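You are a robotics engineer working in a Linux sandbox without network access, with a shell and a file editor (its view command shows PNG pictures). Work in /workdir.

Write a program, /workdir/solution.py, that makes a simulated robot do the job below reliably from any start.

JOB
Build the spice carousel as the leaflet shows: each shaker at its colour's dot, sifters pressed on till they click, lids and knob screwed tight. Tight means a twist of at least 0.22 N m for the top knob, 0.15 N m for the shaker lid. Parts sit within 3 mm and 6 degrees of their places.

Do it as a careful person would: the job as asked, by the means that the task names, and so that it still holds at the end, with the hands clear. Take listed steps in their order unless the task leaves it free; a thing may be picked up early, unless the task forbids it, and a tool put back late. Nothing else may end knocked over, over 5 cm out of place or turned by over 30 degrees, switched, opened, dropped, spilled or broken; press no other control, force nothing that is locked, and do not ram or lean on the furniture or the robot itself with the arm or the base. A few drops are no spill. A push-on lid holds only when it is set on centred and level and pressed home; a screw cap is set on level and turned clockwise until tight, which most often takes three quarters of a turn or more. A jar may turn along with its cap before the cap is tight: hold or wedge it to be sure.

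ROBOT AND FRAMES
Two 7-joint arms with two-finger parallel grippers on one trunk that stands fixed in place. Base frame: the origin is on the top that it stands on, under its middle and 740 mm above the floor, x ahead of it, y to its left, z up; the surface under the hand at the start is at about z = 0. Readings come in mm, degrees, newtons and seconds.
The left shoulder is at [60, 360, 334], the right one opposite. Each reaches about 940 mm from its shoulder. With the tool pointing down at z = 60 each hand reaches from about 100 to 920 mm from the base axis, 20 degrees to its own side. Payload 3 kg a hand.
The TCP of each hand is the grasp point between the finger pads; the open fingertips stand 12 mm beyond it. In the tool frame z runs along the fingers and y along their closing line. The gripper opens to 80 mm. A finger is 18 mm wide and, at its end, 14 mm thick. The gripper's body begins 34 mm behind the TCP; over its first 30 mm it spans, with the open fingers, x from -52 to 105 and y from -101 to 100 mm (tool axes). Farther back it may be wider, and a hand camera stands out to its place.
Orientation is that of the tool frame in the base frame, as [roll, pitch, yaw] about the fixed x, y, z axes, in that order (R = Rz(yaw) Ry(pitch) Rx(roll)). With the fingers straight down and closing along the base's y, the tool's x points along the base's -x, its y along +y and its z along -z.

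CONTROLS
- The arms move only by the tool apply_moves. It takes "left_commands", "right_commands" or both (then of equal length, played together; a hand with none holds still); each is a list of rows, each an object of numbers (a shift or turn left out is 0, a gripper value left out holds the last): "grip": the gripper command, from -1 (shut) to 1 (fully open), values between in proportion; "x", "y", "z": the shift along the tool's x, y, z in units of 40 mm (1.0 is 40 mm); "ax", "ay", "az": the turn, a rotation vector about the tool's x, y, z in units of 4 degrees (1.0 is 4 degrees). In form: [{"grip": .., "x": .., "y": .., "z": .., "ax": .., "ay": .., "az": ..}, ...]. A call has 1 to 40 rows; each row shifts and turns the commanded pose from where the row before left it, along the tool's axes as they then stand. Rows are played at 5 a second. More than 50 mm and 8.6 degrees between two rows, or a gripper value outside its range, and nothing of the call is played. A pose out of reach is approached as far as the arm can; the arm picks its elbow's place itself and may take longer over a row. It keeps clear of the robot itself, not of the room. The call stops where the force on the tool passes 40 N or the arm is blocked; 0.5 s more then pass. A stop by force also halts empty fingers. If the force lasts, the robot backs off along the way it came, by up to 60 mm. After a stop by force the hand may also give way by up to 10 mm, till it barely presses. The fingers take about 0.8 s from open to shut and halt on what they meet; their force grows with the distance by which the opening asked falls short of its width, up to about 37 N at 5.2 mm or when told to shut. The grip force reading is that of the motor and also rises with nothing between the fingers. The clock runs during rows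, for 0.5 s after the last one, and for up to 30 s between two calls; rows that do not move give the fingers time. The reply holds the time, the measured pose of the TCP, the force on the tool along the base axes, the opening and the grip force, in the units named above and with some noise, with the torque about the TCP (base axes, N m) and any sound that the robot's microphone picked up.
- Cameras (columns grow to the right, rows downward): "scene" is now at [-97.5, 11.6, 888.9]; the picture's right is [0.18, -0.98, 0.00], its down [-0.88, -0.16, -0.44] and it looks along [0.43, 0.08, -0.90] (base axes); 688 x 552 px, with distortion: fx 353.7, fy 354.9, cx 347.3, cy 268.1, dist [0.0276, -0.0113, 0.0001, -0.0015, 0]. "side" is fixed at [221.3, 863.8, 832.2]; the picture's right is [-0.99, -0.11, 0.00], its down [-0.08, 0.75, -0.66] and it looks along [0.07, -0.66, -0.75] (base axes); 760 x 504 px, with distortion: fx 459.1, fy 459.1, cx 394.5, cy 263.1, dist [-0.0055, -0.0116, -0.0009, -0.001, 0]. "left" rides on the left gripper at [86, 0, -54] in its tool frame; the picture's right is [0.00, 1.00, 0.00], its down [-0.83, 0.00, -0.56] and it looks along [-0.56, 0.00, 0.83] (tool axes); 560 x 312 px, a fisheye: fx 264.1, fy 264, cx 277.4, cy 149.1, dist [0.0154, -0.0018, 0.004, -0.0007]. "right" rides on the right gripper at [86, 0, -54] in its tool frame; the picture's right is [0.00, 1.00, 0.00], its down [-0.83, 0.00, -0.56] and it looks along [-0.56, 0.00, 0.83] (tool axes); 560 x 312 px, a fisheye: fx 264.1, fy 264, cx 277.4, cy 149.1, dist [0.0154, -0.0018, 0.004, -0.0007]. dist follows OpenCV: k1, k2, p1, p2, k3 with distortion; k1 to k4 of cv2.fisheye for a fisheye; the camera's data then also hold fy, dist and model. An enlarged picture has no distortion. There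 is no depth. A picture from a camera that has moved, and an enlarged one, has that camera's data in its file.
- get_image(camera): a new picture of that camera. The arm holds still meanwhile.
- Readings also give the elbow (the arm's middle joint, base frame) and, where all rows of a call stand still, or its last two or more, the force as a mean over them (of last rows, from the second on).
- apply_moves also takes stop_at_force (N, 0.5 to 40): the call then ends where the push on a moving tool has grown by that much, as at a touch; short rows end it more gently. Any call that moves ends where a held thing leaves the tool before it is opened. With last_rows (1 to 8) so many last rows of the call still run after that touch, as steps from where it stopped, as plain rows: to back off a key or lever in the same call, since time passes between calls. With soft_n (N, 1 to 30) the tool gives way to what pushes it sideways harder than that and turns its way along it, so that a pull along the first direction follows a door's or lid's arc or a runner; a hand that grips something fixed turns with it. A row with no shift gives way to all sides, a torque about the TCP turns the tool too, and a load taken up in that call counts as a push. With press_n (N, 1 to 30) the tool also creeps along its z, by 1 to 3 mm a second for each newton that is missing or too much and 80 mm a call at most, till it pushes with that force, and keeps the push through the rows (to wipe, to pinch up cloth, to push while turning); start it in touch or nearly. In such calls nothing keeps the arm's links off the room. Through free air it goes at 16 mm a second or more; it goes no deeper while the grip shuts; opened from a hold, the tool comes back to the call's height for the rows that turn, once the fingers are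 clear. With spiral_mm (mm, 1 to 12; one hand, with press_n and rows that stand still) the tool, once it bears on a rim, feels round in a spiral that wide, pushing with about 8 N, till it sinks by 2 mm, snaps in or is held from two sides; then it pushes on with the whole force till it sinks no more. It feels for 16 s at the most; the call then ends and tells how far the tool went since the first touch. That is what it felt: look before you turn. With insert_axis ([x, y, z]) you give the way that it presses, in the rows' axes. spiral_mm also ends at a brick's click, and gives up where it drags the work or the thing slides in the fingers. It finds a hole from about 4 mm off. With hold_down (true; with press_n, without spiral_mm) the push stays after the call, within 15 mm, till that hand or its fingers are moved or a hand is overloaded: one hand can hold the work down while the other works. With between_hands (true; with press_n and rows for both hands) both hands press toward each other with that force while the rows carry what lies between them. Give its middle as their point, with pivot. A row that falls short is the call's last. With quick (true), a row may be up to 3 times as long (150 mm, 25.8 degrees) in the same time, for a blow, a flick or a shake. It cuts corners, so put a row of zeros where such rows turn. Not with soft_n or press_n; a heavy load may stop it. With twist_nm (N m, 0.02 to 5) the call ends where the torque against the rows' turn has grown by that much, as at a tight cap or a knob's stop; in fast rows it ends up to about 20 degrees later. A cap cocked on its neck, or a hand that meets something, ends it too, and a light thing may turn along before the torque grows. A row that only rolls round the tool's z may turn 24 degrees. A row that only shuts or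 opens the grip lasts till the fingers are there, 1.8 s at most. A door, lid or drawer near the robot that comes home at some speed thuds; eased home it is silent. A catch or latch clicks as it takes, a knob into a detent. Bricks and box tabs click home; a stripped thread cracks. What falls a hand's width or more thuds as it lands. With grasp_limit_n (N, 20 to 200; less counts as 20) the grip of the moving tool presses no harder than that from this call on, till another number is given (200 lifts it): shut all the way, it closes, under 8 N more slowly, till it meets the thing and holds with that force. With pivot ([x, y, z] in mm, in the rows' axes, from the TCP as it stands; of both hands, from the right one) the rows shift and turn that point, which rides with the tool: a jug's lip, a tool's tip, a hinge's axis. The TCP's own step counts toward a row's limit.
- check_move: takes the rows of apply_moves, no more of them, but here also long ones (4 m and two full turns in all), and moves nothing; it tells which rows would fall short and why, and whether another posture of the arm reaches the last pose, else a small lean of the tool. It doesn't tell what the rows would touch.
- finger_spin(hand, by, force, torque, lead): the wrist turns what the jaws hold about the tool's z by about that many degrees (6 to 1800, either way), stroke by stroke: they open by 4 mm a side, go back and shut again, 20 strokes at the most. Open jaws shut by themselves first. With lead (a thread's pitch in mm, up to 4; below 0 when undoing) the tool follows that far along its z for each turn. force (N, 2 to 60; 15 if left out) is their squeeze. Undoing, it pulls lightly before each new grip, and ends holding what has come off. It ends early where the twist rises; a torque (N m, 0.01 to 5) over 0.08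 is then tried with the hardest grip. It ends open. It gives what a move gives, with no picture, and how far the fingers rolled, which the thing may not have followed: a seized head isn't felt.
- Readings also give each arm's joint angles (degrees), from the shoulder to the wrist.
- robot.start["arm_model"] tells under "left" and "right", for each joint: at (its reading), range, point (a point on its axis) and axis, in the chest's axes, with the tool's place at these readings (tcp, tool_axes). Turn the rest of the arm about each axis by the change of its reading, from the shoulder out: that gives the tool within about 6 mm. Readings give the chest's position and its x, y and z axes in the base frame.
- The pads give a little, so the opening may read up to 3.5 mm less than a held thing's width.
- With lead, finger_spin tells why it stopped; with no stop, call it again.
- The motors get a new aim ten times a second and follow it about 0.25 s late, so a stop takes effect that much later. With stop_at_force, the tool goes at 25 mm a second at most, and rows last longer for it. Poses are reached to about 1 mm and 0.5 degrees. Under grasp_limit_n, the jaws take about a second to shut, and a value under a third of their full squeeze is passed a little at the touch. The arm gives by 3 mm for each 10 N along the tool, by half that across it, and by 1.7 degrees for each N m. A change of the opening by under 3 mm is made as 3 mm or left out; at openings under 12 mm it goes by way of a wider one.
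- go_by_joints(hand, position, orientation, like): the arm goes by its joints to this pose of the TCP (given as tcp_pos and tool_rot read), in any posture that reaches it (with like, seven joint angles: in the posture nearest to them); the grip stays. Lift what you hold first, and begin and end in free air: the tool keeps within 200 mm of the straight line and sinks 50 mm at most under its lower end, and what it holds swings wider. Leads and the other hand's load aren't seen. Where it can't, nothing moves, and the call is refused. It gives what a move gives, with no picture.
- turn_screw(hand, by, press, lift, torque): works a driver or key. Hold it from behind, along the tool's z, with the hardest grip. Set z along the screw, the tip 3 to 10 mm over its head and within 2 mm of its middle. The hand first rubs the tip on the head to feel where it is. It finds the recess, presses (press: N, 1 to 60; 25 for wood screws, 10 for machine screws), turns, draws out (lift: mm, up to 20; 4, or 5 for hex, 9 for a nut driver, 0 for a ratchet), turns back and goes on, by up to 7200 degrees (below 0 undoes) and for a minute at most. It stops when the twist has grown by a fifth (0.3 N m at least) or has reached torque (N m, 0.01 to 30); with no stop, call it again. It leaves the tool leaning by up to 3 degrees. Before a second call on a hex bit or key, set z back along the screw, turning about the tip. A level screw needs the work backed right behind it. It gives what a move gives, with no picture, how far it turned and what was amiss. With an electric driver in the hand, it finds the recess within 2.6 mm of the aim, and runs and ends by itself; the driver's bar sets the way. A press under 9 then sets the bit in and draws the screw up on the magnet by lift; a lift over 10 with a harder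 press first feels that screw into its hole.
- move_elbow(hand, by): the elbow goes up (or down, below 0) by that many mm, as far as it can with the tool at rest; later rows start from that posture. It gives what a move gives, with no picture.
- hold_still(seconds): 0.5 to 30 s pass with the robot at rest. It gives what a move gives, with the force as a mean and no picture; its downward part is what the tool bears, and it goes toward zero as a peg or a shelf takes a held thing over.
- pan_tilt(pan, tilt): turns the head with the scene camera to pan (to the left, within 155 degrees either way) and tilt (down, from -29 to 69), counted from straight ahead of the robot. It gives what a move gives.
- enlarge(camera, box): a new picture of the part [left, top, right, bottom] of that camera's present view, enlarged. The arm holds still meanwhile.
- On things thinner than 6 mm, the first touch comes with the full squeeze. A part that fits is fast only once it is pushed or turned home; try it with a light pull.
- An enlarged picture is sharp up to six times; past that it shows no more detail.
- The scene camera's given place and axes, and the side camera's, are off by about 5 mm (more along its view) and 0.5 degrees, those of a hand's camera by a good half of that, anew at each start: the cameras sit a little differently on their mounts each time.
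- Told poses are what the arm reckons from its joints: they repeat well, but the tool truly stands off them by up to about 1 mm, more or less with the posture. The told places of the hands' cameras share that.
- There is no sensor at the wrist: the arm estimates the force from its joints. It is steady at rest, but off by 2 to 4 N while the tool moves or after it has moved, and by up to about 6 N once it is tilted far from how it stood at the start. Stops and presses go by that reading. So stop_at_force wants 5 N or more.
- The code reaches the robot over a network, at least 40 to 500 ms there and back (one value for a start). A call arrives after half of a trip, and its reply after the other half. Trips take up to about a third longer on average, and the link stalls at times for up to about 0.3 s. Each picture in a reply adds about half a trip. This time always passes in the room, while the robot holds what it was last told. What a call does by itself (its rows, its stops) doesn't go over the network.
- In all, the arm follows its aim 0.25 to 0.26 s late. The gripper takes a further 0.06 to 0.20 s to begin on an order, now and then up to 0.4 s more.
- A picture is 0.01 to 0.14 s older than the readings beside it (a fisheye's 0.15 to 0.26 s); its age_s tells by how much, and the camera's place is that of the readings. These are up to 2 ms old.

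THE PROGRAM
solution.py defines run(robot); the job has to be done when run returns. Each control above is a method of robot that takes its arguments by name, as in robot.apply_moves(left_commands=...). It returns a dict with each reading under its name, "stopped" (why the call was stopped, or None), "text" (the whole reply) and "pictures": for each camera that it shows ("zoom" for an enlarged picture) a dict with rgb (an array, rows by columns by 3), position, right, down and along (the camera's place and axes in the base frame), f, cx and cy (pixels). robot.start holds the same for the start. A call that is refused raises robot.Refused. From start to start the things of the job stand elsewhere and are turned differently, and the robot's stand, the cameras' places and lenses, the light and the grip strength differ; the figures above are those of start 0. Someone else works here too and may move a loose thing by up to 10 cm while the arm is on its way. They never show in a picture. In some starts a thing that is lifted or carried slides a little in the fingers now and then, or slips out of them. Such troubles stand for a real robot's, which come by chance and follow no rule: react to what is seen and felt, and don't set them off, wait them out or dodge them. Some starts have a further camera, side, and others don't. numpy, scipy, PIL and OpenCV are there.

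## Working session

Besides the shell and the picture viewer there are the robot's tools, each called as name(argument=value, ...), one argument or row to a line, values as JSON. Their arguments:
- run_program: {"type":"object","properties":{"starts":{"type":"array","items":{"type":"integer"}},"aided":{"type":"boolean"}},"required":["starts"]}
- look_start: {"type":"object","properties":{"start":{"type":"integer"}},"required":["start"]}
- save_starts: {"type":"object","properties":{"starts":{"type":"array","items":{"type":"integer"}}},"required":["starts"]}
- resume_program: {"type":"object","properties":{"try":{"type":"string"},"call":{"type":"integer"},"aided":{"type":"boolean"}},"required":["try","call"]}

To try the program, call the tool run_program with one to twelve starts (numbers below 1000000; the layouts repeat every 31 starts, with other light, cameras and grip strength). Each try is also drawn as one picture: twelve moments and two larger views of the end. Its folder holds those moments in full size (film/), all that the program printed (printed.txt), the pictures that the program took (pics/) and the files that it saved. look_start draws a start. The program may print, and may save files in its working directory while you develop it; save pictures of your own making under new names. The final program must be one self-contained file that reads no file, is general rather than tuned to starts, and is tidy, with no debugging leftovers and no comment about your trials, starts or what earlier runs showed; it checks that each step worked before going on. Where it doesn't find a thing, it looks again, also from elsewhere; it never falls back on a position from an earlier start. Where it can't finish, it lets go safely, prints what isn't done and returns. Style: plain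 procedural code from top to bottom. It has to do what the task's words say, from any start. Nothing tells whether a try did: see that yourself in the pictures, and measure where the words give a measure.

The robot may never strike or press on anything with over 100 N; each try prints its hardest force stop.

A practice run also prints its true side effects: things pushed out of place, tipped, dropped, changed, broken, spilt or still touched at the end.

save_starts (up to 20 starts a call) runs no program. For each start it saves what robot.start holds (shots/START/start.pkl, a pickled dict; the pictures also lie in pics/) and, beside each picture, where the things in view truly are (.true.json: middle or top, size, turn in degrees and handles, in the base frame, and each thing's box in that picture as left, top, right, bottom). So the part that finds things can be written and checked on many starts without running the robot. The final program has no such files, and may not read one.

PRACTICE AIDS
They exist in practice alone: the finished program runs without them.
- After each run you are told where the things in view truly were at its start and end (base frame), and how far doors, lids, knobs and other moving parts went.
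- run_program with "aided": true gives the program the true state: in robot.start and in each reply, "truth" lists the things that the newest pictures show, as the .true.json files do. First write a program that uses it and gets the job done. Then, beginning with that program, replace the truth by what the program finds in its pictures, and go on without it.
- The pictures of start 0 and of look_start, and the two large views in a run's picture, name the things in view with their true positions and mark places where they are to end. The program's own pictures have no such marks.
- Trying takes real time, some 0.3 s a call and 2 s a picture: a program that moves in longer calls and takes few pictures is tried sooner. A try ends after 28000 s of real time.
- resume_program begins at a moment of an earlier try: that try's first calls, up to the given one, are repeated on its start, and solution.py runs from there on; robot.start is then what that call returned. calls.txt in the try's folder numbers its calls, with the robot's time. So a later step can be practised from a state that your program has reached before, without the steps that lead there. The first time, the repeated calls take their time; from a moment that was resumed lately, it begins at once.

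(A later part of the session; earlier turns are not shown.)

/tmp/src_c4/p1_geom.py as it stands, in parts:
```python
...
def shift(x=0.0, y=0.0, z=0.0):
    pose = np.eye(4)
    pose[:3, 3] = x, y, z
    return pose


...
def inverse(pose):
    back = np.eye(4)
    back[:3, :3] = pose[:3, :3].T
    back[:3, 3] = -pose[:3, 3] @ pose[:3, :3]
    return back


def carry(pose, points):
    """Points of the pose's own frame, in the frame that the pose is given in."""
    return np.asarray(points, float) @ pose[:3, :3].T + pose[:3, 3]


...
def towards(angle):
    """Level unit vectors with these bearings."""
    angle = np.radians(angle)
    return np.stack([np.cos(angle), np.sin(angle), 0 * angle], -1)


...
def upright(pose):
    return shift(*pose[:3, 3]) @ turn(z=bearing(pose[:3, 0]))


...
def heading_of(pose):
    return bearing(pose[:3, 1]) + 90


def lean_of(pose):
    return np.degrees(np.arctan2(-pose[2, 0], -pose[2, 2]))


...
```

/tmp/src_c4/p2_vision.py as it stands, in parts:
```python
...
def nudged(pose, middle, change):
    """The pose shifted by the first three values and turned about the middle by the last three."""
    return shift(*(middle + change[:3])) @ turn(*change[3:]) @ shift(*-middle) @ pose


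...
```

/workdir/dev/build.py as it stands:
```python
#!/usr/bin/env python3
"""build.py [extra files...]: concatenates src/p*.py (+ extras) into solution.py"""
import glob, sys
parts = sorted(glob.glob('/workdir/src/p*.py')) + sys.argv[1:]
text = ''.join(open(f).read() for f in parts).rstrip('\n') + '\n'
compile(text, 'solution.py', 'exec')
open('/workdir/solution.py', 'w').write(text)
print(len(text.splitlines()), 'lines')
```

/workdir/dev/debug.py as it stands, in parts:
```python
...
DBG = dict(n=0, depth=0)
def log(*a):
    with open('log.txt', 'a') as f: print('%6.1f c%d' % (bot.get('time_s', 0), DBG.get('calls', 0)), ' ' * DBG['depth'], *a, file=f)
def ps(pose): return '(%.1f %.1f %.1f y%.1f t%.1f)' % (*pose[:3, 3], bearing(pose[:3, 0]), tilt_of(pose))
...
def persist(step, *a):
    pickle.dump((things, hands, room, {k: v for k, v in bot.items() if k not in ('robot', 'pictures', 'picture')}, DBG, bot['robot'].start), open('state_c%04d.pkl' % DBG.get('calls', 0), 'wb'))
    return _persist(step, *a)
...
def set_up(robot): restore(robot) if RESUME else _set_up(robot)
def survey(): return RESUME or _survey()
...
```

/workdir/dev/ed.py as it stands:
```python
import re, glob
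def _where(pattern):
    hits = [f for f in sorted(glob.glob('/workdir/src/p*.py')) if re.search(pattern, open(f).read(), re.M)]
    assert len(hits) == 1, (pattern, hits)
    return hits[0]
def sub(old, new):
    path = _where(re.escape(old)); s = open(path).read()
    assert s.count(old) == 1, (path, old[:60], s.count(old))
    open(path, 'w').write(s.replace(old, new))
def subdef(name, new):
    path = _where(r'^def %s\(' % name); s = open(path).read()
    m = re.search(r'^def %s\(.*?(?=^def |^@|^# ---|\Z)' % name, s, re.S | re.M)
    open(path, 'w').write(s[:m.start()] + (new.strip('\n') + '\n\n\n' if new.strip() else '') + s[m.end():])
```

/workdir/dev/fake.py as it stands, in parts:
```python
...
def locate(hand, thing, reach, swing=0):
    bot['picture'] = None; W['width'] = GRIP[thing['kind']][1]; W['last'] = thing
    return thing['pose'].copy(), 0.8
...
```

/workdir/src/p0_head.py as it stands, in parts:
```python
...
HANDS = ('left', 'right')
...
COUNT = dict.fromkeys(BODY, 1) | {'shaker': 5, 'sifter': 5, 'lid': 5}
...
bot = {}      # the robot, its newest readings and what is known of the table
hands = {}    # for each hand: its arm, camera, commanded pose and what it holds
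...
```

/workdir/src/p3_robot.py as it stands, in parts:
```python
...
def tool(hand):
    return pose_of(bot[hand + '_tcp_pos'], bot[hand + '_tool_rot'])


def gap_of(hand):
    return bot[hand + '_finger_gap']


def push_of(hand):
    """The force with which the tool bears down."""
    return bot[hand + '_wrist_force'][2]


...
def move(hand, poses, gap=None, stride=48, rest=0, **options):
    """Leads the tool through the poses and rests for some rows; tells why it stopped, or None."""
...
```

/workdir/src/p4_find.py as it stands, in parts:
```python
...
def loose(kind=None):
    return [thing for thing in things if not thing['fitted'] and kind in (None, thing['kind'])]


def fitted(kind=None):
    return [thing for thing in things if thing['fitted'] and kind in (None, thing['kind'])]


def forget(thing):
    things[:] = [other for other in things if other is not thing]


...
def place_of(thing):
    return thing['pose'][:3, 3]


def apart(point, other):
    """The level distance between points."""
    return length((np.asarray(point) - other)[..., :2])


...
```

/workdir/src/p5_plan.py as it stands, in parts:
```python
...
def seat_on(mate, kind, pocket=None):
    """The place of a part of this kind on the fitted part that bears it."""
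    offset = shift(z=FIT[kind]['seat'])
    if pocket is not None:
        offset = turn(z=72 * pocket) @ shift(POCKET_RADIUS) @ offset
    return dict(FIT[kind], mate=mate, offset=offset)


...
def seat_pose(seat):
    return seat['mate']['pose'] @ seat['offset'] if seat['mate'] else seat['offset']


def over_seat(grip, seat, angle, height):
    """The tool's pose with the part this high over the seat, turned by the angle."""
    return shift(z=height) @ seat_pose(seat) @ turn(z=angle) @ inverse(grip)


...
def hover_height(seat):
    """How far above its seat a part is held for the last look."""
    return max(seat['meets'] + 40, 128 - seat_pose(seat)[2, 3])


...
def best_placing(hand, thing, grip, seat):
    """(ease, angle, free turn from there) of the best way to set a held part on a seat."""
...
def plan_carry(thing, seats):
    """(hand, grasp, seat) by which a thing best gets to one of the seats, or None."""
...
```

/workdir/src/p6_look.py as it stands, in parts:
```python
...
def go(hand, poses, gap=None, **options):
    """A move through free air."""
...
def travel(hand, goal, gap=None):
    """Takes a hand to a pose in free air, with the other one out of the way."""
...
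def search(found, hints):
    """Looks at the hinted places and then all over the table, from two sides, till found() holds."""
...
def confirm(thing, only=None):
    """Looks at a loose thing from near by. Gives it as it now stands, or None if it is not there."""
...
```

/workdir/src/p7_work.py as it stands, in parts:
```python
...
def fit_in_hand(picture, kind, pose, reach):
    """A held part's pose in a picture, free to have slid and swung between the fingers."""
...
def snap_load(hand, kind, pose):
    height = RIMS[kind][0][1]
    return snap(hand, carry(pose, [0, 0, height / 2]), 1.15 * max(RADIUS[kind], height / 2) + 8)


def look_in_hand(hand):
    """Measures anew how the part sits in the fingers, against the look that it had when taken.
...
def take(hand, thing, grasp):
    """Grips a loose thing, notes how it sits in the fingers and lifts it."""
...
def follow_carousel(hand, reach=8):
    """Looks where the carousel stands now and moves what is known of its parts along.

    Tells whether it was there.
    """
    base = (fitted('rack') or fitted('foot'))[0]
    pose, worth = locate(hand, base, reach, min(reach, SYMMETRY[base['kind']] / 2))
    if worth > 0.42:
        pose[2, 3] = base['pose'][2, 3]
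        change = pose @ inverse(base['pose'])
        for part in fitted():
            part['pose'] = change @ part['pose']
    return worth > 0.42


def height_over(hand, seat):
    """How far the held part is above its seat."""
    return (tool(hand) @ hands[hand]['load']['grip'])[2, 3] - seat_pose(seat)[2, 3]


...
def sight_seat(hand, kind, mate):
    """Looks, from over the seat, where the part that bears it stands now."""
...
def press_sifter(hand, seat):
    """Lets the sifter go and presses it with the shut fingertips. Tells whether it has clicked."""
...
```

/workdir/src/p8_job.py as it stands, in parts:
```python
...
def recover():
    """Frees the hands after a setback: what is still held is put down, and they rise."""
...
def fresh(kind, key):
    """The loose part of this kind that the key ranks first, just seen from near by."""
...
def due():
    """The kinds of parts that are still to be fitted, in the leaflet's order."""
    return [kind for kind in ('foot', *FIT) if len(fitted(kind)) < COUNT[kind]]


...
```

```bash
cd /workdir && python3 - <<'E'
exec(open('/workdir/dev/ed.py').read())
sub("""        pose[2, 3] = base['pose'][2, 3]
        change = pose @ inverse(base['pose'])
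        for part in fitted():
            part['pose'] = change @ part['pose']
""", """        pose[2, 3] = base['pose'][2, 3]
        change = upright(pose @ inverse(base['pose']))
        for part in fitted():
            part['pose'] = change @ part['pose']
""")
E
cat > dev/exp6.py <<'E'

def hooking(grip, seat, angle, tilt=12, depth=2.3, out=2.2, back=1.5):
    level = over_seat(grip, seat, angle, seat['meets'] - depth)
    side = towards(heading_of(level))
    edge = carry(seat_pose(seat), [0, 0, seat['meets'] - depth]) + 15 * side
    def pose(aside, slant, up=0): return nudged(level, edge, np.r_[aside * side + [0, 0, up], slant * np.cross([0, 0, 1], side)])
    return ([pose(out, tilt, 5)] * 2 + [pose(out, tilt)] * 2 + [pose(-back, tilt)] * 2
            + [pose(-back, slant) for slant in np.linspace(tilt, 0, 7)] + [pose(-back, 0), pose(0, 0, -1)])

def follow_carousel(hand, reach=8): return True

def run(robot):
    set_up(robot); survey()
    shakers = sorted(loose('shaker'), key=lambda t: -place_of(t)[1])
    for number, which in enumerate((0, 3)):
        mate = confirm(shakers[which]); mate.update(fitted=True, mate=None); mate['pose'][2, 3] = 0
        thing = fresh('sifter', lambda t: apart(place_of(t), place_of(mate)))
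        seat = seat_on(mate, 'sifter')
        bot['working'] = HANDS[number]
        hand, grasp, seat = plan_carry(thing, [seat]); take(hand, thing, grasp)
        load = hands[hand]['load']
        _, angle, _ = best_placing(hand, thing, load['grip'], seat)
        for mode in ('plain', 'hook'):
            for ex, ey in ((0, 0), (1, 0), (-1, 0), (0, 1), (0, -1), (1.5, 0), (-1.5, 0), (0, 1.5), (0, -1.5), (1, 1), (-1, -1), (0, 2.2), (2.2, 0), (-2.2, 0))[:5 if mode == 'plain' else 99]:
                travel(hand, over_seat(load['grip'], seat, angle, hover_height(seat)))
                sight_seat(hand, 'sifter', mate); look_in_hand(hand)
                h = heading_of(tool(hand)); err = shift(*(ex * towards(h) + ey * towards(h + 90)))
                go(hand, [err @ over_seat(load['grip'], seat, angle, seat['meets'] + 5)], stride=24, rest=2)
                f0 = push_of(hand)
                if mode == 'hook': move(hand, [err @ p for p in hooking(load['grip'], seat, angle)], stride=3, rest=1)
                o1, f1 = height_over(hand, seat), push_of(hand)
                move(hand, [err @ over_seat(load['grip'], seat, angle, 2.4)], stride=3, stop_at_force=7)
                print(hand, mode, ex, ey, 'mid %.1f F %.1f' % (o1, f1 - f0), 'over %.1f F %.1f' % (height_over(hand, seat), push_of(hand) - f0), 'off', ((tool(hand) @ load['grip'])[:2, 3] - seat_pose(seat)[:2, 3]), 'lean %.1f' % lean_of(tool(hand)), bool(bot['stopped']), bot['heard'])
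                bot['heard'] = ''
                go(hand, [shift(z=20) @ tool(hand)], stride=8)
        for k, (ex, ey) in enumerate(((1.0, 0), (0, 1.0), (1.3, 0), (-1.0, 0))):
            travel(hand, over_seat(load['grip'], seat, angle, hover_height(seat)))
            sight_seat(hand, 'sifter', mate); look_in_hand(hand)
            h = heading_of(tool(hand)); err = shift(*(ex * towards(h) + ey * towards(h + 90)))
            go(hand, [err @ over_seat(load['grip'], seat, angle, seat['meets'] + 5)], stride=24, rest=2)
            move(hand, [err @ over_seat(load['grip'], seat, angle, 5)], stride=3, stop_at_force=7)
            regrip = over_seat(load['grip'], seat, angle, 4.4); grip = load['grip']
            over = height_over(hand, seat); ok = press_sifter(hand, seat)
            thing['pose'] = seat_pose(seat); _, worth = locate(hand, thing, 4)
            print(hand, 'cock', ex, ey, 'over %.1f' % over, ok, 'worth %.2f' % worth, 'e%d' % DBG['n'])
            if ok: break
            go(hand, [regrip], stop_at_force=10, rest=1); go(hand, [], 0)
            pose = tool(hand) @ grip
            seen, worth = fit_in_hand(snap_load(hand, 'sifter', pose), 'sifter', pose, 6)
            hands[hand]['load'] = load; load['grip'] = inverse(tool(hand)) @ seen
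            print('   regrip gap', gap_of(hand), ps(seen), 'worth %.2f' % worth)
            go(hand, [shift(z=15) @ tool(hand)], stride=5, rest=2)
            snap_load(hand, 'sifter', pose); print('   shaker after', ps(locate(hand, mate, 4, 6)[0]), 'e%d' % DBG['n'])
        if hands[hand]['load']: recover()
        thing['fitted'] = True
E
python3 dev/build.py dev/debug.py dev/exp6.py
```

```text
1943 lines
```

run_program(
  starts=[3,34],
)

```text
start 3: the program crashed; ended at 368 s after 287 calls; force stops 0; side effects: none; picture: runs/024_start3/film.png
truly, at the start (base frame, mm): carousel foot middle [356.0, 148.0, 79.0], turned 8.0 degrees; glide ring middle [161.0, 94.0, 5.0], turned -179.0 degrees; jar rack middle [256.0, 505.0, 31.0], turned 12.0 degrees; handle sleeve middle [227.0, 278.0, 30.0], turned 148.0 degrees; cumin shaker middle [488.0, -306.0, 42.0], turned 169.0 degrees; chilli shaker middle [460.0, -15.0, 42.0], turned -90.0 degrees; garlic shaker middle [441.0, -487.0, 42.0], turned 116.0 degrees; oregano shaker middle [476.0, -91.0, 42.0], turned -65.0 degrees; paprika shaker middle [520.0, -181.0, 42.0], turned -104.0 degrees; top knob middle [384.0, 263.0, 12.0], turned 154.0 degrees; sifter middle [249.0, -67.0, 5.0], turned -86.0 degrees; shaker lid middle [317.0, -30.0, 12.0], turned -121.0 degrees; sifter middle [116.0, -12.0, 5.0], turned -148.0 degrees; shaker lid middle [404.0, -162.0, 12.0], turned -97.0 degrees; sifter middle [163.0, -216.0, 5.0], turned 172.0 degrees; shaker lid middle [327.0, -109.0, 12.0], turned -126.0 degrees
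truly, at the end (base frame, mm): carousel foot middle [356.0, 148.0, 79.0], turned 8.0 degrees; glide ring middle [161.0, 94.0, 5.0], turned -179.0 degrees; jar rack middle [256.0, 505.0, 31.0], turned 12.0 degrees; handle sleeve middle [227.0, 278.0, 30.0], turned 148.0 degrees; cumin shaker middle [488.0, -306.0, 42.0], turned 169.0 degrees; chilli shaker middle [464.0, -12.0, 42.0], turned -88.0 degrees; garlic shaker middle [441.0, -487.0, 42.0], turned 116.0 degrees; oregano shaker middle [476.0, -91.0, 42.0], turned -65.0 degrees; paprika shaker middle [520.0, -181.0, 42.0], turned -104.0 degrees; top knob middle [384.0, 263.0, 12.0], turned 154.0 degrees; sifter middle [464.0, -12.0, 81.0], turned -85.0 degrees; shaker lid middle [317.0, -30.0, 12.0], turned -121.0 degrees; sifter middle [116.0, -12.0, 5.0], turned -148.0 degrees; shaker lid middle [404.0, -162.0, 12.0], turned -97.0 degrees; sifter middle [163.0, -216.0, 5.0], turned 172.0 degrees; shaker lid middle [327.0, -109.0, 12.0], turned -126.0 degrees
left plain 0 0 mid 12.3 F 0.0 over 3.2 F -1.3 off [-0.2  0. ] lean 11.7 False 
left plain 1 0 mid 13.2 F 0.0 over 6.9 F -0.1 off [0.1 1.5] lean 11.7 True 
left plain -1 0 mid 12.2 F 0.0 over 2.5 F 0.4 off [-0.1 -1.2] lean 10.8 False 
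left plain 0 1 mid 12.1 F 0.0 over 6.7 F -1.9 off [-0.6  0.1] lean 10.9 True 
left plain 0 -1 mid 12.8 F 0.0 over 6.6 F 1.2 off [ 1.5 -0.6] lean 10.8 True 
left hook 0 0 mid 4.6 F -2.9 over 2.9 F -0.5 off [-0.   0.5] lean 10.7 False 
left hook 1 0 mid 4.5 F 1.3 over 2.4 F 0.1 off [-0.1  1.5] lean 11.0 False 
left hook -1 0 mid 4.9 F -0.8 over 3.2 F 1.7 off [-0.2 -1.4] lean 10.9 True 
left hook 0 1 mid 4.4 F 0.9 over 3.4 F 4.2 off [-0.1  0.5] lean 10.8 False 
left hook 0 -1 mid 4.3 F -0.5 over 2.5 F -1.0 off [ 0.9 -0.3] lean 10.7 False 
left hook 1.5 0 mid 4.6 F 0.0 over 2.2 F -0.8 off [1.2 1.5] lean 10.5 False 
left hook -1.5 0 mid 4.5 F -0.4 over 2.6 F 1.4 off [-0.4 -1.5] lean 10.0 False 
left hook 0 1.5 mid 6.6 F 6.4 over 3.9 F 1.2 off [-1.6  1.2] lean 9.9 True 
left hook 0 -1.5 mid 7.0 F 5.0 over 6.9 F 0.7 off [ 1.  -1.1] lean 0.4 True 
left hook 1 1 mid 4.3 F 0.0 over 2.0 F -1.3 off [-0.7  0.7] lean 0.3 False 
left hook -1 -1 mid 4.4 F 0.9 over 2.6 F -0.1 off [ 1.2 -1.5] lean 0.7 False 
left hook 0 2.2 mid 6.1 F 3.2 over 5.6 F -0.9 off [-1.7 -0.7] lean 0.5 True 
left hook 2.2 0 mid 6.6 F 3.1 over 6.6 F 0.6 off [0.6 0.9] lean -0.2 True 
left hook -2.2 0 mid 4.1 F -1.3 over 2.4 F -1.2 off [-0.7 -2.6] lean -1.5 False 
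left cock 1.0 0 over 6.6 True worth 0.71 e75
Traceback (most recent call last):
  File "solution.py", line 1908, in run
    hand, grasp, seat = plan_carry(thing, [seat]); take(hand, thing, grasp)
                                                   ~~~~^^^^^^^^^^^^^^^^^^^^
  File "solution.py", line 1827, in outer
    try: r = inner(*a, **k)
             ~~~~~^^^^^^^^^
  File "solution.py", line 1422, in take
    raise Setback('the fingers have missed the %s' % kind)
<run_path>.Setback: the fingers have missed the sifter

start 34: the program crashed; ended at 461 s after 285 calls; force stops 0; side effects: none; picture: runs/024_start34/film.png
truly, at the start (base frame, mm): carousel foot middle [356.0, 148.0, 79.0], turned 8.0 degrees; glide ring middle [161.0, 94.0, 5.0], turned -179.0 degrees; jar rack middle [256.0, 505.0, 31.0], turned 12.0 degrees; handle sleeve middle [227.0, 278.0, 30.0], turned 148.0 degrees; cumin shaker middle [488.0, -306.0, 42.0], turned 169.0 degrees; chilli shaker middle [460.0, -15.0, 42.0], turned -90.0 degrees; garlic shaker middle [441.0, -487.0, 42.0], turned 116.0 degrees; oregano shaker middle [476.0, -91.0, 42.0], turned -65.0 degrees; paprika shaker middle [520.0, -181.0, 42.0], turned -104.0 degrees; top knob middle [384.0, 263.0, 12.0], turned 154.0 degrees; sifter middle [249.0, -67.0, 5.0], turned -86.0 degrees; shaker lid middle [317.0, -30.0, 12.0], turned -121.0 degrees; sifter middle [116.0, -12.0, 5.0], turned -148.0 degrees; shaker lid middle [404.0, -162.0, 12.0], turned -97.0 degrees; sifter middle [163.0, -216.0, 5.0], turned 172.0 degrees; shaker lid middle [327.0, -109.0, 12.0], turned -126.0 degrees
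truly, at the end (base frame, mm): carousel foot middle [356.0, 148.0, 79.0], turned 8.0 degrees; glide ring middle [161.0, 94.0, 5.0], turned -179.0 degrees; jar rack middle [256.0, 505.0, 31.0], turned 12.0 degrees; handle sleeve middle [227.0, 278.0, 30.0], turned 148.0 degrees; cumin shaker middle [488.0, -306.0, 42.0], turned 169.0 degrees; chilli shaker middle [463.0, -18.0, 42.0], turned -88.0 degrees; garlic shaker middle [441.0, -487.0, 42.0], turned 116.0 degrees; oregano shaker middle [476.0, -91.0, 42.0], turned -65.0 degrees; paprika shaker middle [520.0, -181.0, 42.0], turned -104.0 degrees; top knob middle [384.0, 263.0, 12.0], turned 154.0 degrees; sifter middle [463.0, -18.0, 82.0], turned -84.0 degrees; shaker lid middle [317.0, -30.0, 12.0], turned -121.0 degrees; sifter middle [116.0, -12.0, 5.0], turned -148.0 degrees; shaker lid middle [404.0, -162.0, 12.0], turned -97.0 degrees; sifter middle [163.0, -216.0, 5.0], turned 172.0 degrees; shaker lid middle [327.0, -109.0, 12.0], turned -126.0 degrees
left plain 0 0 mid 12.5 F 0.0 over 6.6 F 2.6 off [ 0.8 -0.4] lean 11.8 True 
left plain 1 0 mid 12.2 F 0.0 over 6.3 F 0.5 off [0.1 0.8] lean 11.8 True 
left plain -1 0 mid 12.3 F 0.0 over 2.3 F 0.6 off [ 0.  -1.1] lean 10.3 False 
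left plain 0 1 mid 12.6 F 0.0 over 2.3 F 0.1 off [-0.9  0.3] lean 10.8 False 
left plain 0 -1 mid 12.4 F 0.0 over 6.1 F 0.0 off [ 1.  -0.5] lean 10.8 True 
left hook 0 0 mid 3.8 F 0.3 over 2.6 F 0.4 off [0.1 0.8] lean 10.4 False 
left hook 1 0 mid 4.0 F -0.8 over 2.9 F -1.0 off [0.8 0.6] lean 11.1 False 
left hook -1 0 mid 4.4 F -0.3 over 3.1 F 0.5 off [-0.7 -0.9] lean 11.1 False 
left hook 0 1 mid 4.8 F -1.2 over 2.0 F -0.6 off [-1.1  1.3] lean 11.0 False 
left hook 0 -1 mid 4.2 F 0.6 over 2.1 F 1.2 off [ 1.4 -0.2] lean 10.8 False 
left hook 1.5 0 mid 6.1 F 3.9 over 5.9 F 0.3 off [0.6 1.8] lean 11.3 True 
left hook -1.5 0 mid 4.8 F -1.8 over 2.0 F -1.1 off [-0.3 -1. ] lean 9.9 False 
left hook 0 1.5 mid 7.5 F 6.6 over 7.0 F -0.7 off [-1.4 -1.3] lean 10.0 True 
left hook 0 -1.5 mid 5.9 F 6.0 over 5.9 F 2.1 off [ 1.5 -0.4] lean 7.4 True 
left hook 1 1 mid 4.7 F 0.7 over 2.6 F 1.5 off [-0.8  0.8] lean 7.0 False 
left hook -1 -1 mid 3.7 F 0.7 over 2.7 F 1.0 off [ 0.7 -1. ] lean 6.9 False 
left hook 0 2.2 mid 6.4 F 2.7 over 6.1 F -1.6 off [-1.2 -0.3] lean 7.2 True 
left hook 2.2 0 mid 6.3 F 2.2 over 5.9 F -0.8 off [1.  2.3] lean 6.3 True 
left hook -2.2 0 mid 4.8 F 0.0 over 2.1 F -0.8 off [-0.3 -1.6] lean 4.3 False 
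left cock 1.0 0 over 6.2 False worth 0.30 e78
   regrip gap 0.0 (463.0 -11.2 82.5 y1.3 t7.2) worth 0.28
Traceback (most recent call last):
  File "solution.py", line 1940, in run
    go(hand, [shift(z=15) @ tool(hand)], stride=5, rest=2)
    ~~^^^^^^^^^^^^^^^^^^^^^^^^^^^^^^^^^^^^^^^^^^^^^^^^^^^^
  File "solution.py", line 1122, in go
    check_move_done(hand)
    ~~~~~~~~~~~~~~~^^^^^^
  File "solution.py", line 1114, in check_move_done
    check_load(hand)
    ~~~~~~~~~~^^^^^^
  File "solution.py", line 1110, in check_load
    raise Setback('the %s has slipped out of the fingers' % hands[hand]['load']['thing']['kind'])
<run_path>.Setback: the sifter has slipped out of the fingers
```

```bash
cd /workdir && tail -32 runs/024_start34/log.txt | cut -c1-200 | head -18; tail -28 runs/024_start3/log.txt | cut -c1-200 | head -14; dev/show 024_start34 39 69 77 78 79 plain
```

```text
 296.1 c185  fit_in_hand -> e054 sifter reach 2 shift [-0.2  0.  -0. ] turn [-0.  -0.1  0. ] w 0.65
 308.0 c191  locate -> e055 shaker (461.3 -13.4 1.2 y1.1 t0.0) was (462.5 -15.5 1.3 y1.3 t0.0) w 0.79
 308.0 c192  fit_in_hand -> e056 sifter reach 2 shift [0. 0. 0.] turn [-0.  0. -0.] w 0.66
 319.9 c198  locate -> e057 shaker (462.7 -13.1 1.1 y0.9 t0.0) was (461.3 -13.4 1.2 y1.1 t0.0) w 0.79
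 319.9 c199  fit_in_hand -> e058 sifter reach 2 shift [ 0.1  0.1 -0. ] turn [-0.   0.4  0. ] w 0.67
 329.2 c202    . row 2 (left hand): touch  (463.3 -10.8 101.7 h80.9 l11.3) F [-0.5, -1.6, 1.0] M [0.1, 0.0, 0.14] gap 34.4
 332.1 c205  locate -> e059 shaker (462.9 -12.4 1.0 y0.9 t0.0) was (462.7 -13.1 1.1 y0.9 t0.0) w 0.79
 332.1 c206  fit_in_hand -> e060 sifter reach 2 shift [-0.2 -0.   0.1] turn [ 0.  -1.6  0. ] w 0.65
 344.0 c212  locate -> e061 shaker (462.5 -12.4 1.1 y2.7 t0.0) was (462.9 -12.4 1.0 y0.9 t0.0) w 0.79
 344.0 c213  fit_in_hand -> e062 sifter reach 2 shift [-0.  -0.1 -0.1] turn [-0.   0.2 -0. ] w 0.65
 353.2 c216    . row 2 (left hand): touch  (461.0 -13.3 102.8 h82.7 l10.0) F [-1.0, -0.9, 0.4] M [0.13, -0.15, 0.04] gap 34.0
 356.2 c219  locate -> e063 shaker (461.5 -14.3 1.1 y1.9 t0.0) was (462.5 -12.4 1.1 y2.7 t0.0) w 0.79
 356.2 c220  fit_in_hand -> e064 sifter reach 2 shift [-0.4  0.1  1.1] turn [-0.  -2.5  0. ] w 0.70
 365.7 c223    . row 2 (left hand): touch  (462.8 -14.7 102.8 h82.1 l7.4) F [-0.5, 1.4, 1.3] M [-0.08, 0.02, 0.11] gap 34.0
 368.6 c226  locate -> e065 shaker (462.3 -14.8 1.1 y1.6 t0.0) was (461.5 -14.3 1.1 y1.9 t0.0) w 0.79
 368.6 c227  fit_in_hand -> e066 sifter reach 2 shift [-0.1  0.   0. ] turn [ 0.  -0.5  0. ] w 0.68
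 380.1 c233  locate -> e067 shaker (461.8 -14.4 1.2 y1.6 t0.0) was (462.3 -14.8 1.1 y1.6 t0.0) w 0.79
 380.1 c234  fit_in_hand -> e068 sifter reach 2 shift [ 0.1  0.  -0. ] turn [ 0. -0. -0.] w 0.64
 255.3 c201    . row 2 (left hand): touch  (462.1 -8.5 99.8 h81.1 l9.9) F [-1.9, -0.4, 0.9] M [0.07, -0.19, -0.01] gap 34.3
 257.6 c204  locate -> e060 shaker (462.3 -9.6 0.9 y0.5 t0.0) was (463.8 -9.8 0.7 y1.3 t0.0) w 0.78
 257.6 c205  fit_in_hand -> e061 sifter reach 2 shift [-1.2 -0.1 -0.3] turn [-0.  -9.3  0. ] w 0.59
 265.0 c208    . row 2 (left hand): touch  (463.1 -12.7 102.4 h80.5 l0.4) F [-1.4, 0.4, 1.6] M [-0.01, -0.02, 0.12] gap 34.3
 267.3 c211  locate -> e062 shaker (462.4 -10.1 1.2 y0.6 t0.0) was (462.3 -9.6 0.9 y0.5 t0.0) w 0.78
 267.3 c212  fit_in_hand -> e063 sifter reach 2 shift [-0.1  0.   0.1] turn [-0.  -0.2  0. ] w 0.59
 276.8 c218  locate -> e064 shaker (462.0 -8.5 0.9 y0.6 t0.0) was (462.4 -10.1 1.2 y0.6 t0.0) w 0.77
 276.8 c219  fit_in_hand -> e065 sifter reach 2 shift [-0.  0.  0.] turn [ 0.  0. -0.] w 0.59
 286.4 c225  locate -> e066 shaker (463.0 -8.9 1.1 y0.0 t0.0) was (462.0 -8.5 0.9 y0.6 t0.0) w 0.78
 286.4 c226  fit_in_hand -> e067 sifter reach 2 shift [-0.  0. -0.] turn [-0. -0. -0.] w 0.60
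 294.1 c229    . row 2 (left hand): touch  (460.8 -11.4 101.5 h80.2 l0.5) F [-1.3, -0.5, 0.1] M [0.11, -0.05, 0.14] gap 34.3
 296.4 c232  locate -> e068 shaker (462.1 -9.1 1.0 y-0.1 t0.0) was (463.0 -8.9 1.1 y0.0 t0.0) w 0.77
 296.4 c233  fit_in_hand -> e069 sifter reach 2 shift [-0.1 -0.1 -0.1] turn [-0.  -0.5  0. ] w 0.59
 304.0 c236    . row 2 (left hand): touch  (462.4 -10.2 102.3 h79.5 l-0.2) F [-1.4, 0.5, 1.9] M [-0.09, -0.07, 0.1] gap 34.3
```

View /workdir/v/a.png

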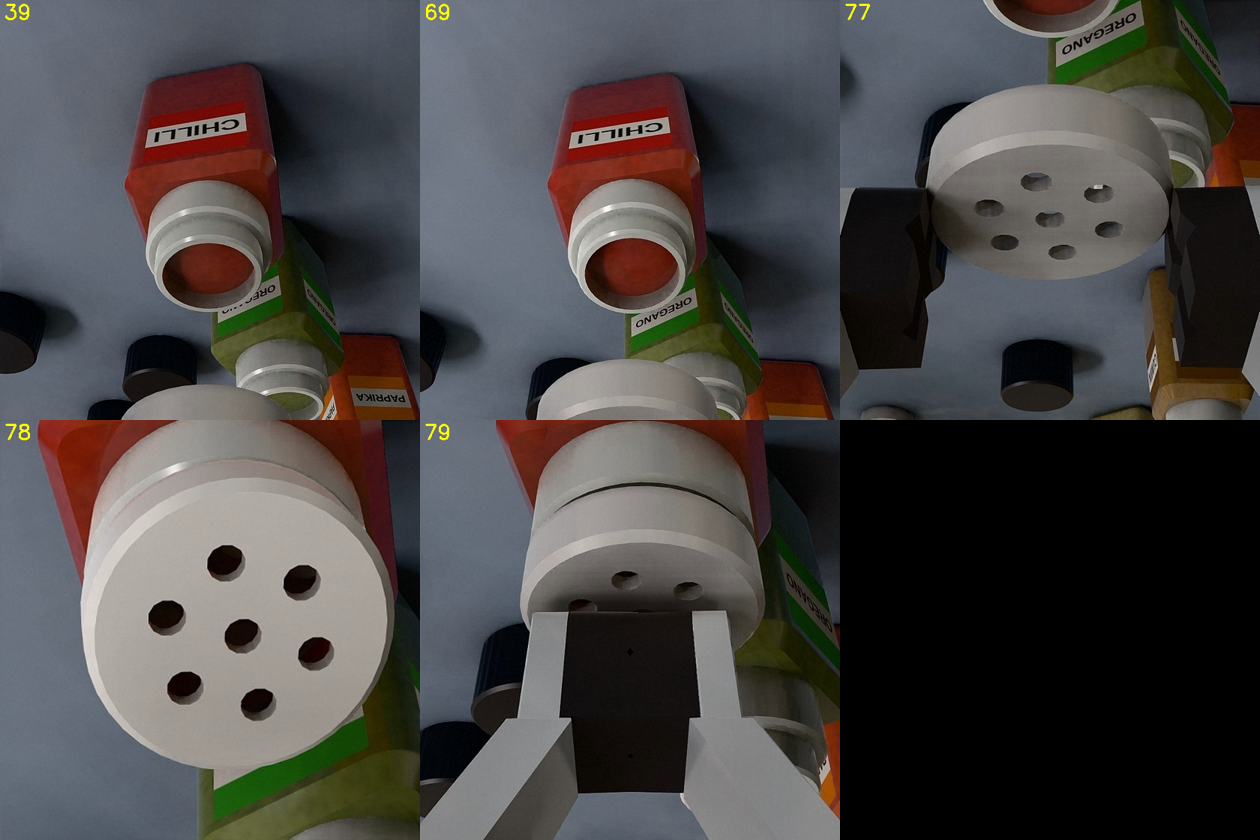

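```bash
cd /workdir && grep -a -B6 "missed" runs/024_start3/log.txt | head -12 | cut -c1-200; python3 - <<'E'
import re,glob
import numpy as np
z={}
for f in glob.glob('/workdir/runs/02[34]_*/log.txt')+glob.glob('/workdir/runs/018_*/log.txt'):
    ctx=''
    for l in open(f,errors='ignore'):
        m=re.search(r' (take|bring) (left|right)',l)
        if m: ctx=m.group(1)
        if 'fit_next' in l or 'let_go' in l: ctx=''
        m=re.search(r'locate -> e\d+ (\w+) \(([-\d.]+) ([-\d.]+) ([-\d.]+) y.* w ([\d.]+)',l)
        if m and ctx and float(m.group(5))>0.55: z.setdefault((ctx,m.group(1),round(float(m.group(4))/20)),[]).append(float(m.group(4)))
for k,v in sorted(z.items()): print(k,len(v),'%.2f +- %.2f'%(np.mean(v),np.std(v)))
E
```

```text
 334.7 c267  locate -> e075 sifter (463.8 -12.1 76.0 y0.8 t0.0) was (462.5 -11.6 76.5 y0.8 t0.0) w 0.71
 345.2 c274  take_in -> e076 shaker(489,-306) shaker(521,-182) shaker(441,-487) lid(405,-161) lid(395,-375) lid(371,-236) | 18 loose
 350.3 c277  take_in -> e077 lid(395,-377) lid(355,-229) lid(405,-164) lid(328,-110) sifter(274,-452) sifter(258,-298) sifter(164,-216) | 17 loose
 350.3 c277  plan_carry -> sifter [ 257.6 -298.1    0.6] ('left', '(257.6 -298.1 16.4 h70.0 l28.0)', '(488.8 -305.8 75.5 y-11.4 t0.0)')
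 350.3 c277  take left sifter
 364.2 c284   locate -> e078 sifter (257.5 -297.1 -0.1 y0.0 t0.0) was (257.6 -298.1 0.6 y0.0 t0.0) w 0.77
 368.1 c287   !! take Setback('the fingers have missed the sifter')
('bring', 'foot', 0) 9 -0.73 +- 1.09
('bring', 'knob', 7) 7 145.16 +- 0.48
('bring', 'lid', 5) 21 93.17 +- 0.58
('bring', 'rack', 1) 136 22.97 +- 0.68
('bring', 'ring', 1) 7 14.41 +- 0.76
('bring', 'shaker', 1) 65 29.27 +- 0.43
('bring', 'shaker', 2) 3 30.03 +- 0.05
('bring', 'sifter', 5) 52 104.48 +- 0.53
('bring', 'sleeve', 4) 14 85.07 +- 0.47
('take', 'foot', 0) 8 -1.00 +- 0.31
('take', 'knob', 0) 9 0.01 +- 0.46
('take', 'lid', 0) 30 -0.20 +- 0.55
('take', 'rack', 0) 7 -0.91 +- 0.60
('take', 'rack', 1) 2 22.10 +- 0.00
('take', 'ring', 0) 10 0.31 +- 0.34
('take', 'shaker', 0) 82 0.40 +- 0.70
('take', 'sifter', 0) 47 -0.45 +- 0.50
('take', 'sifter', 4) 1 76.00 +- 0.00
('take', 'sleeve', 0) 11 -0.25 +- 0.48
```

```bash
cd /workdir && cat > dev/exp6.py <<'E'

def hooking(grip, seat, angle, tilt=12, depth=2.3, out=2.2, back=1.5):
    level = over_seat(grip, seat, angle, seat['meets'] - depth)
    side = towards(heading_of(level))
    edge = carry(seat_pose(seat), [0, 0, seat['meets'] - depth]) + 15 * side
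    def pose(aside, slant, up=0): return nudged(level, edge, np.r_[aside * side + [0, 0, up], slant * np.cross([0, 0, 1], side)])
    return ([pose(out, tilt, 6)] * 2 + [pose(out, tilt)] * 2 + [pose(-back, tilt)] * 2
            + [pose(-back, slant) for slant in np.linspace(tilt, 0, 7)] + [pose(-back, 0), pose(0, 0, -1)])

def run(robot):
    set_up(robot); survey()
    COUNT.update(sleeve=0, knob=0, shaker=3)
    while due()[0] != 'sifter' and persist(advance): pass
    variants = ((12, 3.2, 3.5, 2.5), (16, 3.2, 3.5, 2.5), (16, 4.2, 4, 2.5))
    for number, mate in enumerate(fitted('shaker')):
        for attempt in range(3):
            try:
                thing = fresh('sifter', lambda t: apart(place_of(t), place_of(mate)))
                hand, grasp, seat = plan_carry(thing, [seat_on(mate, 'sifter')]); take(hand, thing, grasp); break
            except Setback as e: print(e); recover()
        load = hands[hand]['load']
        _, angle, _ = best_placing(hand, thing, load['grip'], seat)
        for ex, ey in ((0, 0), (2, 0), (-2, 0), (0, 1.2), (0, -1.2), (0, 1.7), (0, -1.7), (0, 2.3), (0, -2.3)):
            line = ''
            for variant in variants:
                travel(hand, over_seat(load['grip'], seat, angle, hover_height(seat)))
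                sight_seat(hand, 'sifter', mate) if variant is variants[0] else mate.update(pose=locate(hand, mate, 4, 6)[0])
                look_in_hand(hand)
                h = heading_of(tool(hand)); err = shift(*(ex * towards(h) + ey * towards(h + 90)))
                go(hand, [err @ over_seat(load['grip'], seat, angle, seat['meets'] + 8)], stride=24, rest=2)
                f0 = push_of(hand)
                move(hand, [err @ p for p in hooking(load['grip'], seat, angle, *variant)], stride=3, rest=1)
                line += ' | %.1f F %4.1f l %.0f %s' % (height_over(hand, seat), push_of(hand) - f0, lean_of(tool(hand)), bot['heard'])
                bot['heard'] = ''
                go(hand, [shift(z=20) @ tool(hand)], stride=8)
            print(hand, ex, ey, line, 'grip z %.1f' % load['grip'][2, 3])
        recover(); forget(thing)
E
python3 dev/build.py dev/debug.py dev/exp6.py
```

```text
1925 lines
```

run_program(
  starts=[3,39],
)

```text
start 3: the program crashed; ended at 406 s after 302 calls; force stops 0; side effects: none; picture: runs/025_start3/film.png
truly, at the start (base frame, mm): carousel foot middle [356.0, 148.0, 79.0], turned 8.0 degrees; glide ring middle [161.0, 94.0, 5.0], turned -179.0 degrees; jar rack middle [256.0, 505.0, 31.0], turned 12.0 degrees; handle sleeve middle [227.0, 278.0, 30.0], turned 148.0 degrees; cumin shaker middle [488.0, -306.0, 42.0], turned 169.0 degrees; chilli shaker middle [460.0, -15.0, 42.0], turned -90.0 degrees; garlic shaker middle [441.0, -487.0, 42.0], turned 116.0 degrees; oregano shaker middle [476.0, -91.0, 42.0], turned -65.0 degrees; paprika shaker middle [520.0, -181.0, 42.0], turned -104.0 degrees; top knob middle [384.0, 263.0, 12.0], turned 154.0 degrees; sifter middle [249.0, -67.0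, 5.0], turned -86.0 degrees; shaker lid middle [317.0, -30.0, 12.0], turned -121.0 degrees; sifter middle [116.0, -12.0, 5.0], turned -148.0 degrees; shaker lid middle [404.0, -162.0, 12.0], turned -97.0 degrees; sifter middle [163.0, -216.0, 5.0], turned 172.0 degrees; shaker lid middle [327.0, -109.0, 12.0], turned -126.0 degrees
truly, at the end (base frame, mm): carousel foot middle [356.0, 148.0, 79.0], turned 8.0 degrees; glide ring middle [355.0, 148.0, 19.0], turned -173.0 degrees; jar rack middle [356.0, 147.0, 54.0], turned -133.0 degrees; handle sleeve middle [227.0, 278.0, 30.0], turned 148.0 degrees; cumin shaker middle [488.0, -306.0, 42.0], turned 169.0 degrees; chilli shaker middle [297.0, 116.0, 71.0], turned -61.0 degrees; garlic shaker middle [441.0, -487.0, 42.0], turned 116.0 degrees; oregano shaker middle [421.0, 140.0, 70.0], turned 83.0 degrees; paprika shaker middle [383.0, 207.0, 70.0], turned 66.0 degrees; top knob middle [439.0, 300.0, 12.0], turned 144.0 degrees; sifter middle [299.0, 116.0, 113.0], turned -114.0 degrees; shaker lid middle [317.0, -30.0, 12.0], turned -121.0 degrees; sifter middle [116.0, -12.0, 5.0], turned -148.0 degrees; shaker lid middle [404.0, -162.0, 12.0], turned -97.0 degrees; sifter middle [163.0, -216.0, 5.0], turned 172.0 degrees; shaker lid middle [327.0, -109.0, 12.0], turned -126.0 degrees
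Traceback (most recent call last):
  File "solution.py", line 1923, in run
    go(hand, [shift(z=20) @ tool(hand)], stride=8)
    ~~^^^^^^^^^^^^^^^^^^^^^^^^^^^^^^^^^^^^^^^^^^^^
  File "solution.py", line 1122, in go
    check_move_done(hand)
    ~~~~~~~~~~~~~~~^^^^^^
  File "solution.py", line 1114, in check_move_done
    check_load(hand)
    ~~~~~~~~~~^^^^^^
  File "solution.py", line 1110, in check_load
    raise Setback('the %s has slipped out of the fingers' % hands[hand]['load']['thing']['kind'])
<run_path>.Setback: the sifter has slipped out of the fingers

start 39: the program ran to its end; ended at 1496 s after 964 calls; force stops 1, the hardest at 40 N; side effects: none; picture: runs/025_start39/film.png
truly, at the start (base frame, mm): carousel foot middle [276.0, 276.0, 79.0], turned 172.0 degrees; glide ring middle [428.0, 298.0, 5.0], turned -126.0 degrees; jar rack middle [372.0, 663.0, 31.0], turned 86.0 degrees; handle sleeve middle [407.0, 176.0, 30.0], turned 105.0 degrees; cumin shaker middle [442.0, -136.0, 42.0], turned 97.0 degrees; chilli shaker middle [477.0, 151.0, 42.0], turned 14.0 degrees; garlic shaker middle [484.0, -290.0, 42.0], turned -136.0 degrees; oregano shaker middle [451.0, 33.0, 42.0], turned -59.0 degrees; paprika shaker middle [512.0, -63.0, 42.0], turned -116.0 degrees; top knob middle [377.0, 473.0, 12.0], turned -110.0 degrees; sifter middle [93.0, 111.0, 5.0], turned -59.0 degrees; shaker lid middle [157.0, 161.0, 12.0], turned -5.0 degrees; sifter middle [204.0, 57.0, 5.0], turned -130.0 degrees; shaker lid middle [311.0, 113.0, 12.0], turned -60.0 degrees; sifter middle [174.0, -20.0, 5.0], turned -68.0 degrees; shaker lid middle [287.0, -29.0, 12.0], turned -32.0 degrees
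truly, at the end (base frame, mm): carousel foot middle [339.0, 162.0, 79.0], turned 172.0 degrees; glide ring middle [339.0, 162.0, 19.0], turned -125.0 degrees; jar rack middle [339.0, 162.0, 54.0], turned 95.0 degrees; handle sleeve middle [500.0, 101.0, 30.0], turned 85.0 degrees; cumin shaker middle [442.0, -136.0, 42.0], turned 97.0 degrees; chilli shaker middle [353.0, 226.0, 71.0], turned -103.0 degrees; garlic shaker middle [484.0, -290.0, 42.0], turned -136.0 degrees; oregano shaker middle [290.0, 119.0, 70.0], turned -49.0 degrees; paprika shaker middle [363.0, 102.0, 70.0], turned 23.0 degrees; top knob middle [377.0, 473.0, 12.0], turned -110.0 degrees; sifter middle [93.0, 111.0, 5.0], turned -59.0 degrees; shaker lid middle [157.0, 161.0, 12.0], turned -5.0 degrees; sifter middle [460.0, -20.0, 5.0], turned -173.0 degrees; shaker lid middle [539.0, -161.0, 12.0], turned 35.0 degrees; sifter middle [220.0, 20.0, 5.0], turned -128.0 degrees; shaker lid middle [287.0, -29.0, 12.0], turned -32.0 degrees
 40 N (the readings are from after the stop); the commanded pose is now the measured one
478 s: the right hand was stopped in row 1 (right hand): the force on the tool changed by as much as was asked; the commanded pose now lies on the row's line, as far along as the tool got
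right 0 0  | 3.5 F -3.1 l 12 thudheard: thud | 3.3 F -1.1 l 12  | 2.6 F  1.7 l 12  grip z 14.8
right 2 0  | 2.9 F  2.0 l 12  | 4.9 F  4.4 l -1  | 4.6 F  4.3 l -7  grip z 14.6
right -2 0  | 3.2 F -0.3 l -15  | 3.1 F  0.0 l -16  | 1.8 F -2.5 l -16  grip z 14.0
right 0 1.2  | 3.2 F  0.1 l -16  | 3.7 F -0.2 l -16  | 2.5 F -1.2 l -16  grip z 14.1
right 0 -1.2  | 3.4 F -0.4 l -16  | 3.4 F -0.5 l -16  | 2.3 F -0.5 l -16  grip z 14.1
right 0 1.7  | 2.9 F  0.9 l -16  | 5.5 F  3.8 l -16  | 5.6 F  7.7 l -17  grip z 14.1
right 0 -1.7  | 3.4 F -1.3 l -17  | 2.6 F -0.2 l -17  | 2.1 F  2.2 l -17  grip z 14.1
right 0 2.3  | 3.8 F -0.8 l -17  | 5.8 F  4.6 l -17  | 5.7 F  7.1 l -18  grip z 14.0
right 0 -2.3  | 3.3 F  0.3 l -18  | 5.7 F  6.1 l -18  | 2.2 F -0.6 l -18  grip z 14.0
right 0 0  | 3.0 F -0.1 l 12  | 3.3 F -0.4 l 12  | 2.2 F -1.0 l 12  grip z 15.2
right 2 0  | 5.3 F  2.6 l 12  | 3.8 F -0.2 l 10  | 3.9 F  3.5 l 10  grip z 15.3
right -2 0  | 3.5 F  0.8 l 4  | 3.8 F -1.0 l 4  | 2.2 F  4.4 l 4  grip z 15.3
right 0 1.2  | 3.4 F -1.4 l 4  | 3.6 F  0.1 l 5  | 2.6 F  1.9 l 4  grip z 15.3
right 0 -1.2  | 3.9 F  1.1 l 4  | 3.5 F -0.6 l 4  | 2.5 F -2.3 l 4  grip z 15.3
right 0 1.7  | 3.4 F -0.7 l 4  | 3.0 F -1.1 l 4  | 2.3 F -0.5 l 4  grip z 15.4
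right 0 -1.7  | 5.5 F  1.4 l 4  | 5.1 F  4.4 l 4  | 2.8 F  0.1 l 4  grip z 15.3
right 0 2.3  | 5.4 F  4.1 l 4  | 3.3 F  0.0 l 5  | 5.7 F  6.6 l 5  grip z 15.3
right 0 -2.3  | 5.1 F  4.2 l 5  | 3.6 F  0.9 l 4  | 2.1 F  2.3 l 5  grip z 15.4
right 0 0  | 3.3 F -1.7 l 12  | 2.9 F  1.9 l 12  | 2.5 F  1.9 l 12  grip z 14.7
right 2 0  | 3.9 F  0.0 l 12  | 2.9 F -0.7 l 12  | 2.0 F  0.6 l 12  grip z 14.8
right -2 0  | 3.4 F  1.8 l 12  | 3.1 F  1.1 l 12  | 2.7 F  0.2 l 12  grip z 14.8
right 0 1.2  | 3.2 F -0.2 l 12  | 5.7 F  5.5 l 13  | 2.5 F -2.2 l 13  grip z 14.7
right 0 -1.2  | 3.8 F -0.5 l 13  | 4.0 F  0.1 l 13  | 2.2 F  0.4 l 13  grip z 14.7
right 0 1.7  | 6.1 F  2.3 l 13  | 6.0 F  3.0 l 12  | 6.4 F  5.7 l 12  grip z 14.7
right 0 -1.7  | 4.2 F -0.2 l 12  | 3.8 F  1.8 l 13  | 6.1 F  4.6 l 13  grip z 14.8
right 0 2.3  | 6.2 F  5.5 l 12  | 5.7 F  4.1 l 12  | 5.3 F  4.1 l 13  grip z 14.7
right 0 -2.3  | 3.5 F  0.1 l 13  | 3.6 F -2.9 l 13  | 2.8 F  0.1 l 13  grip z 14.6
```

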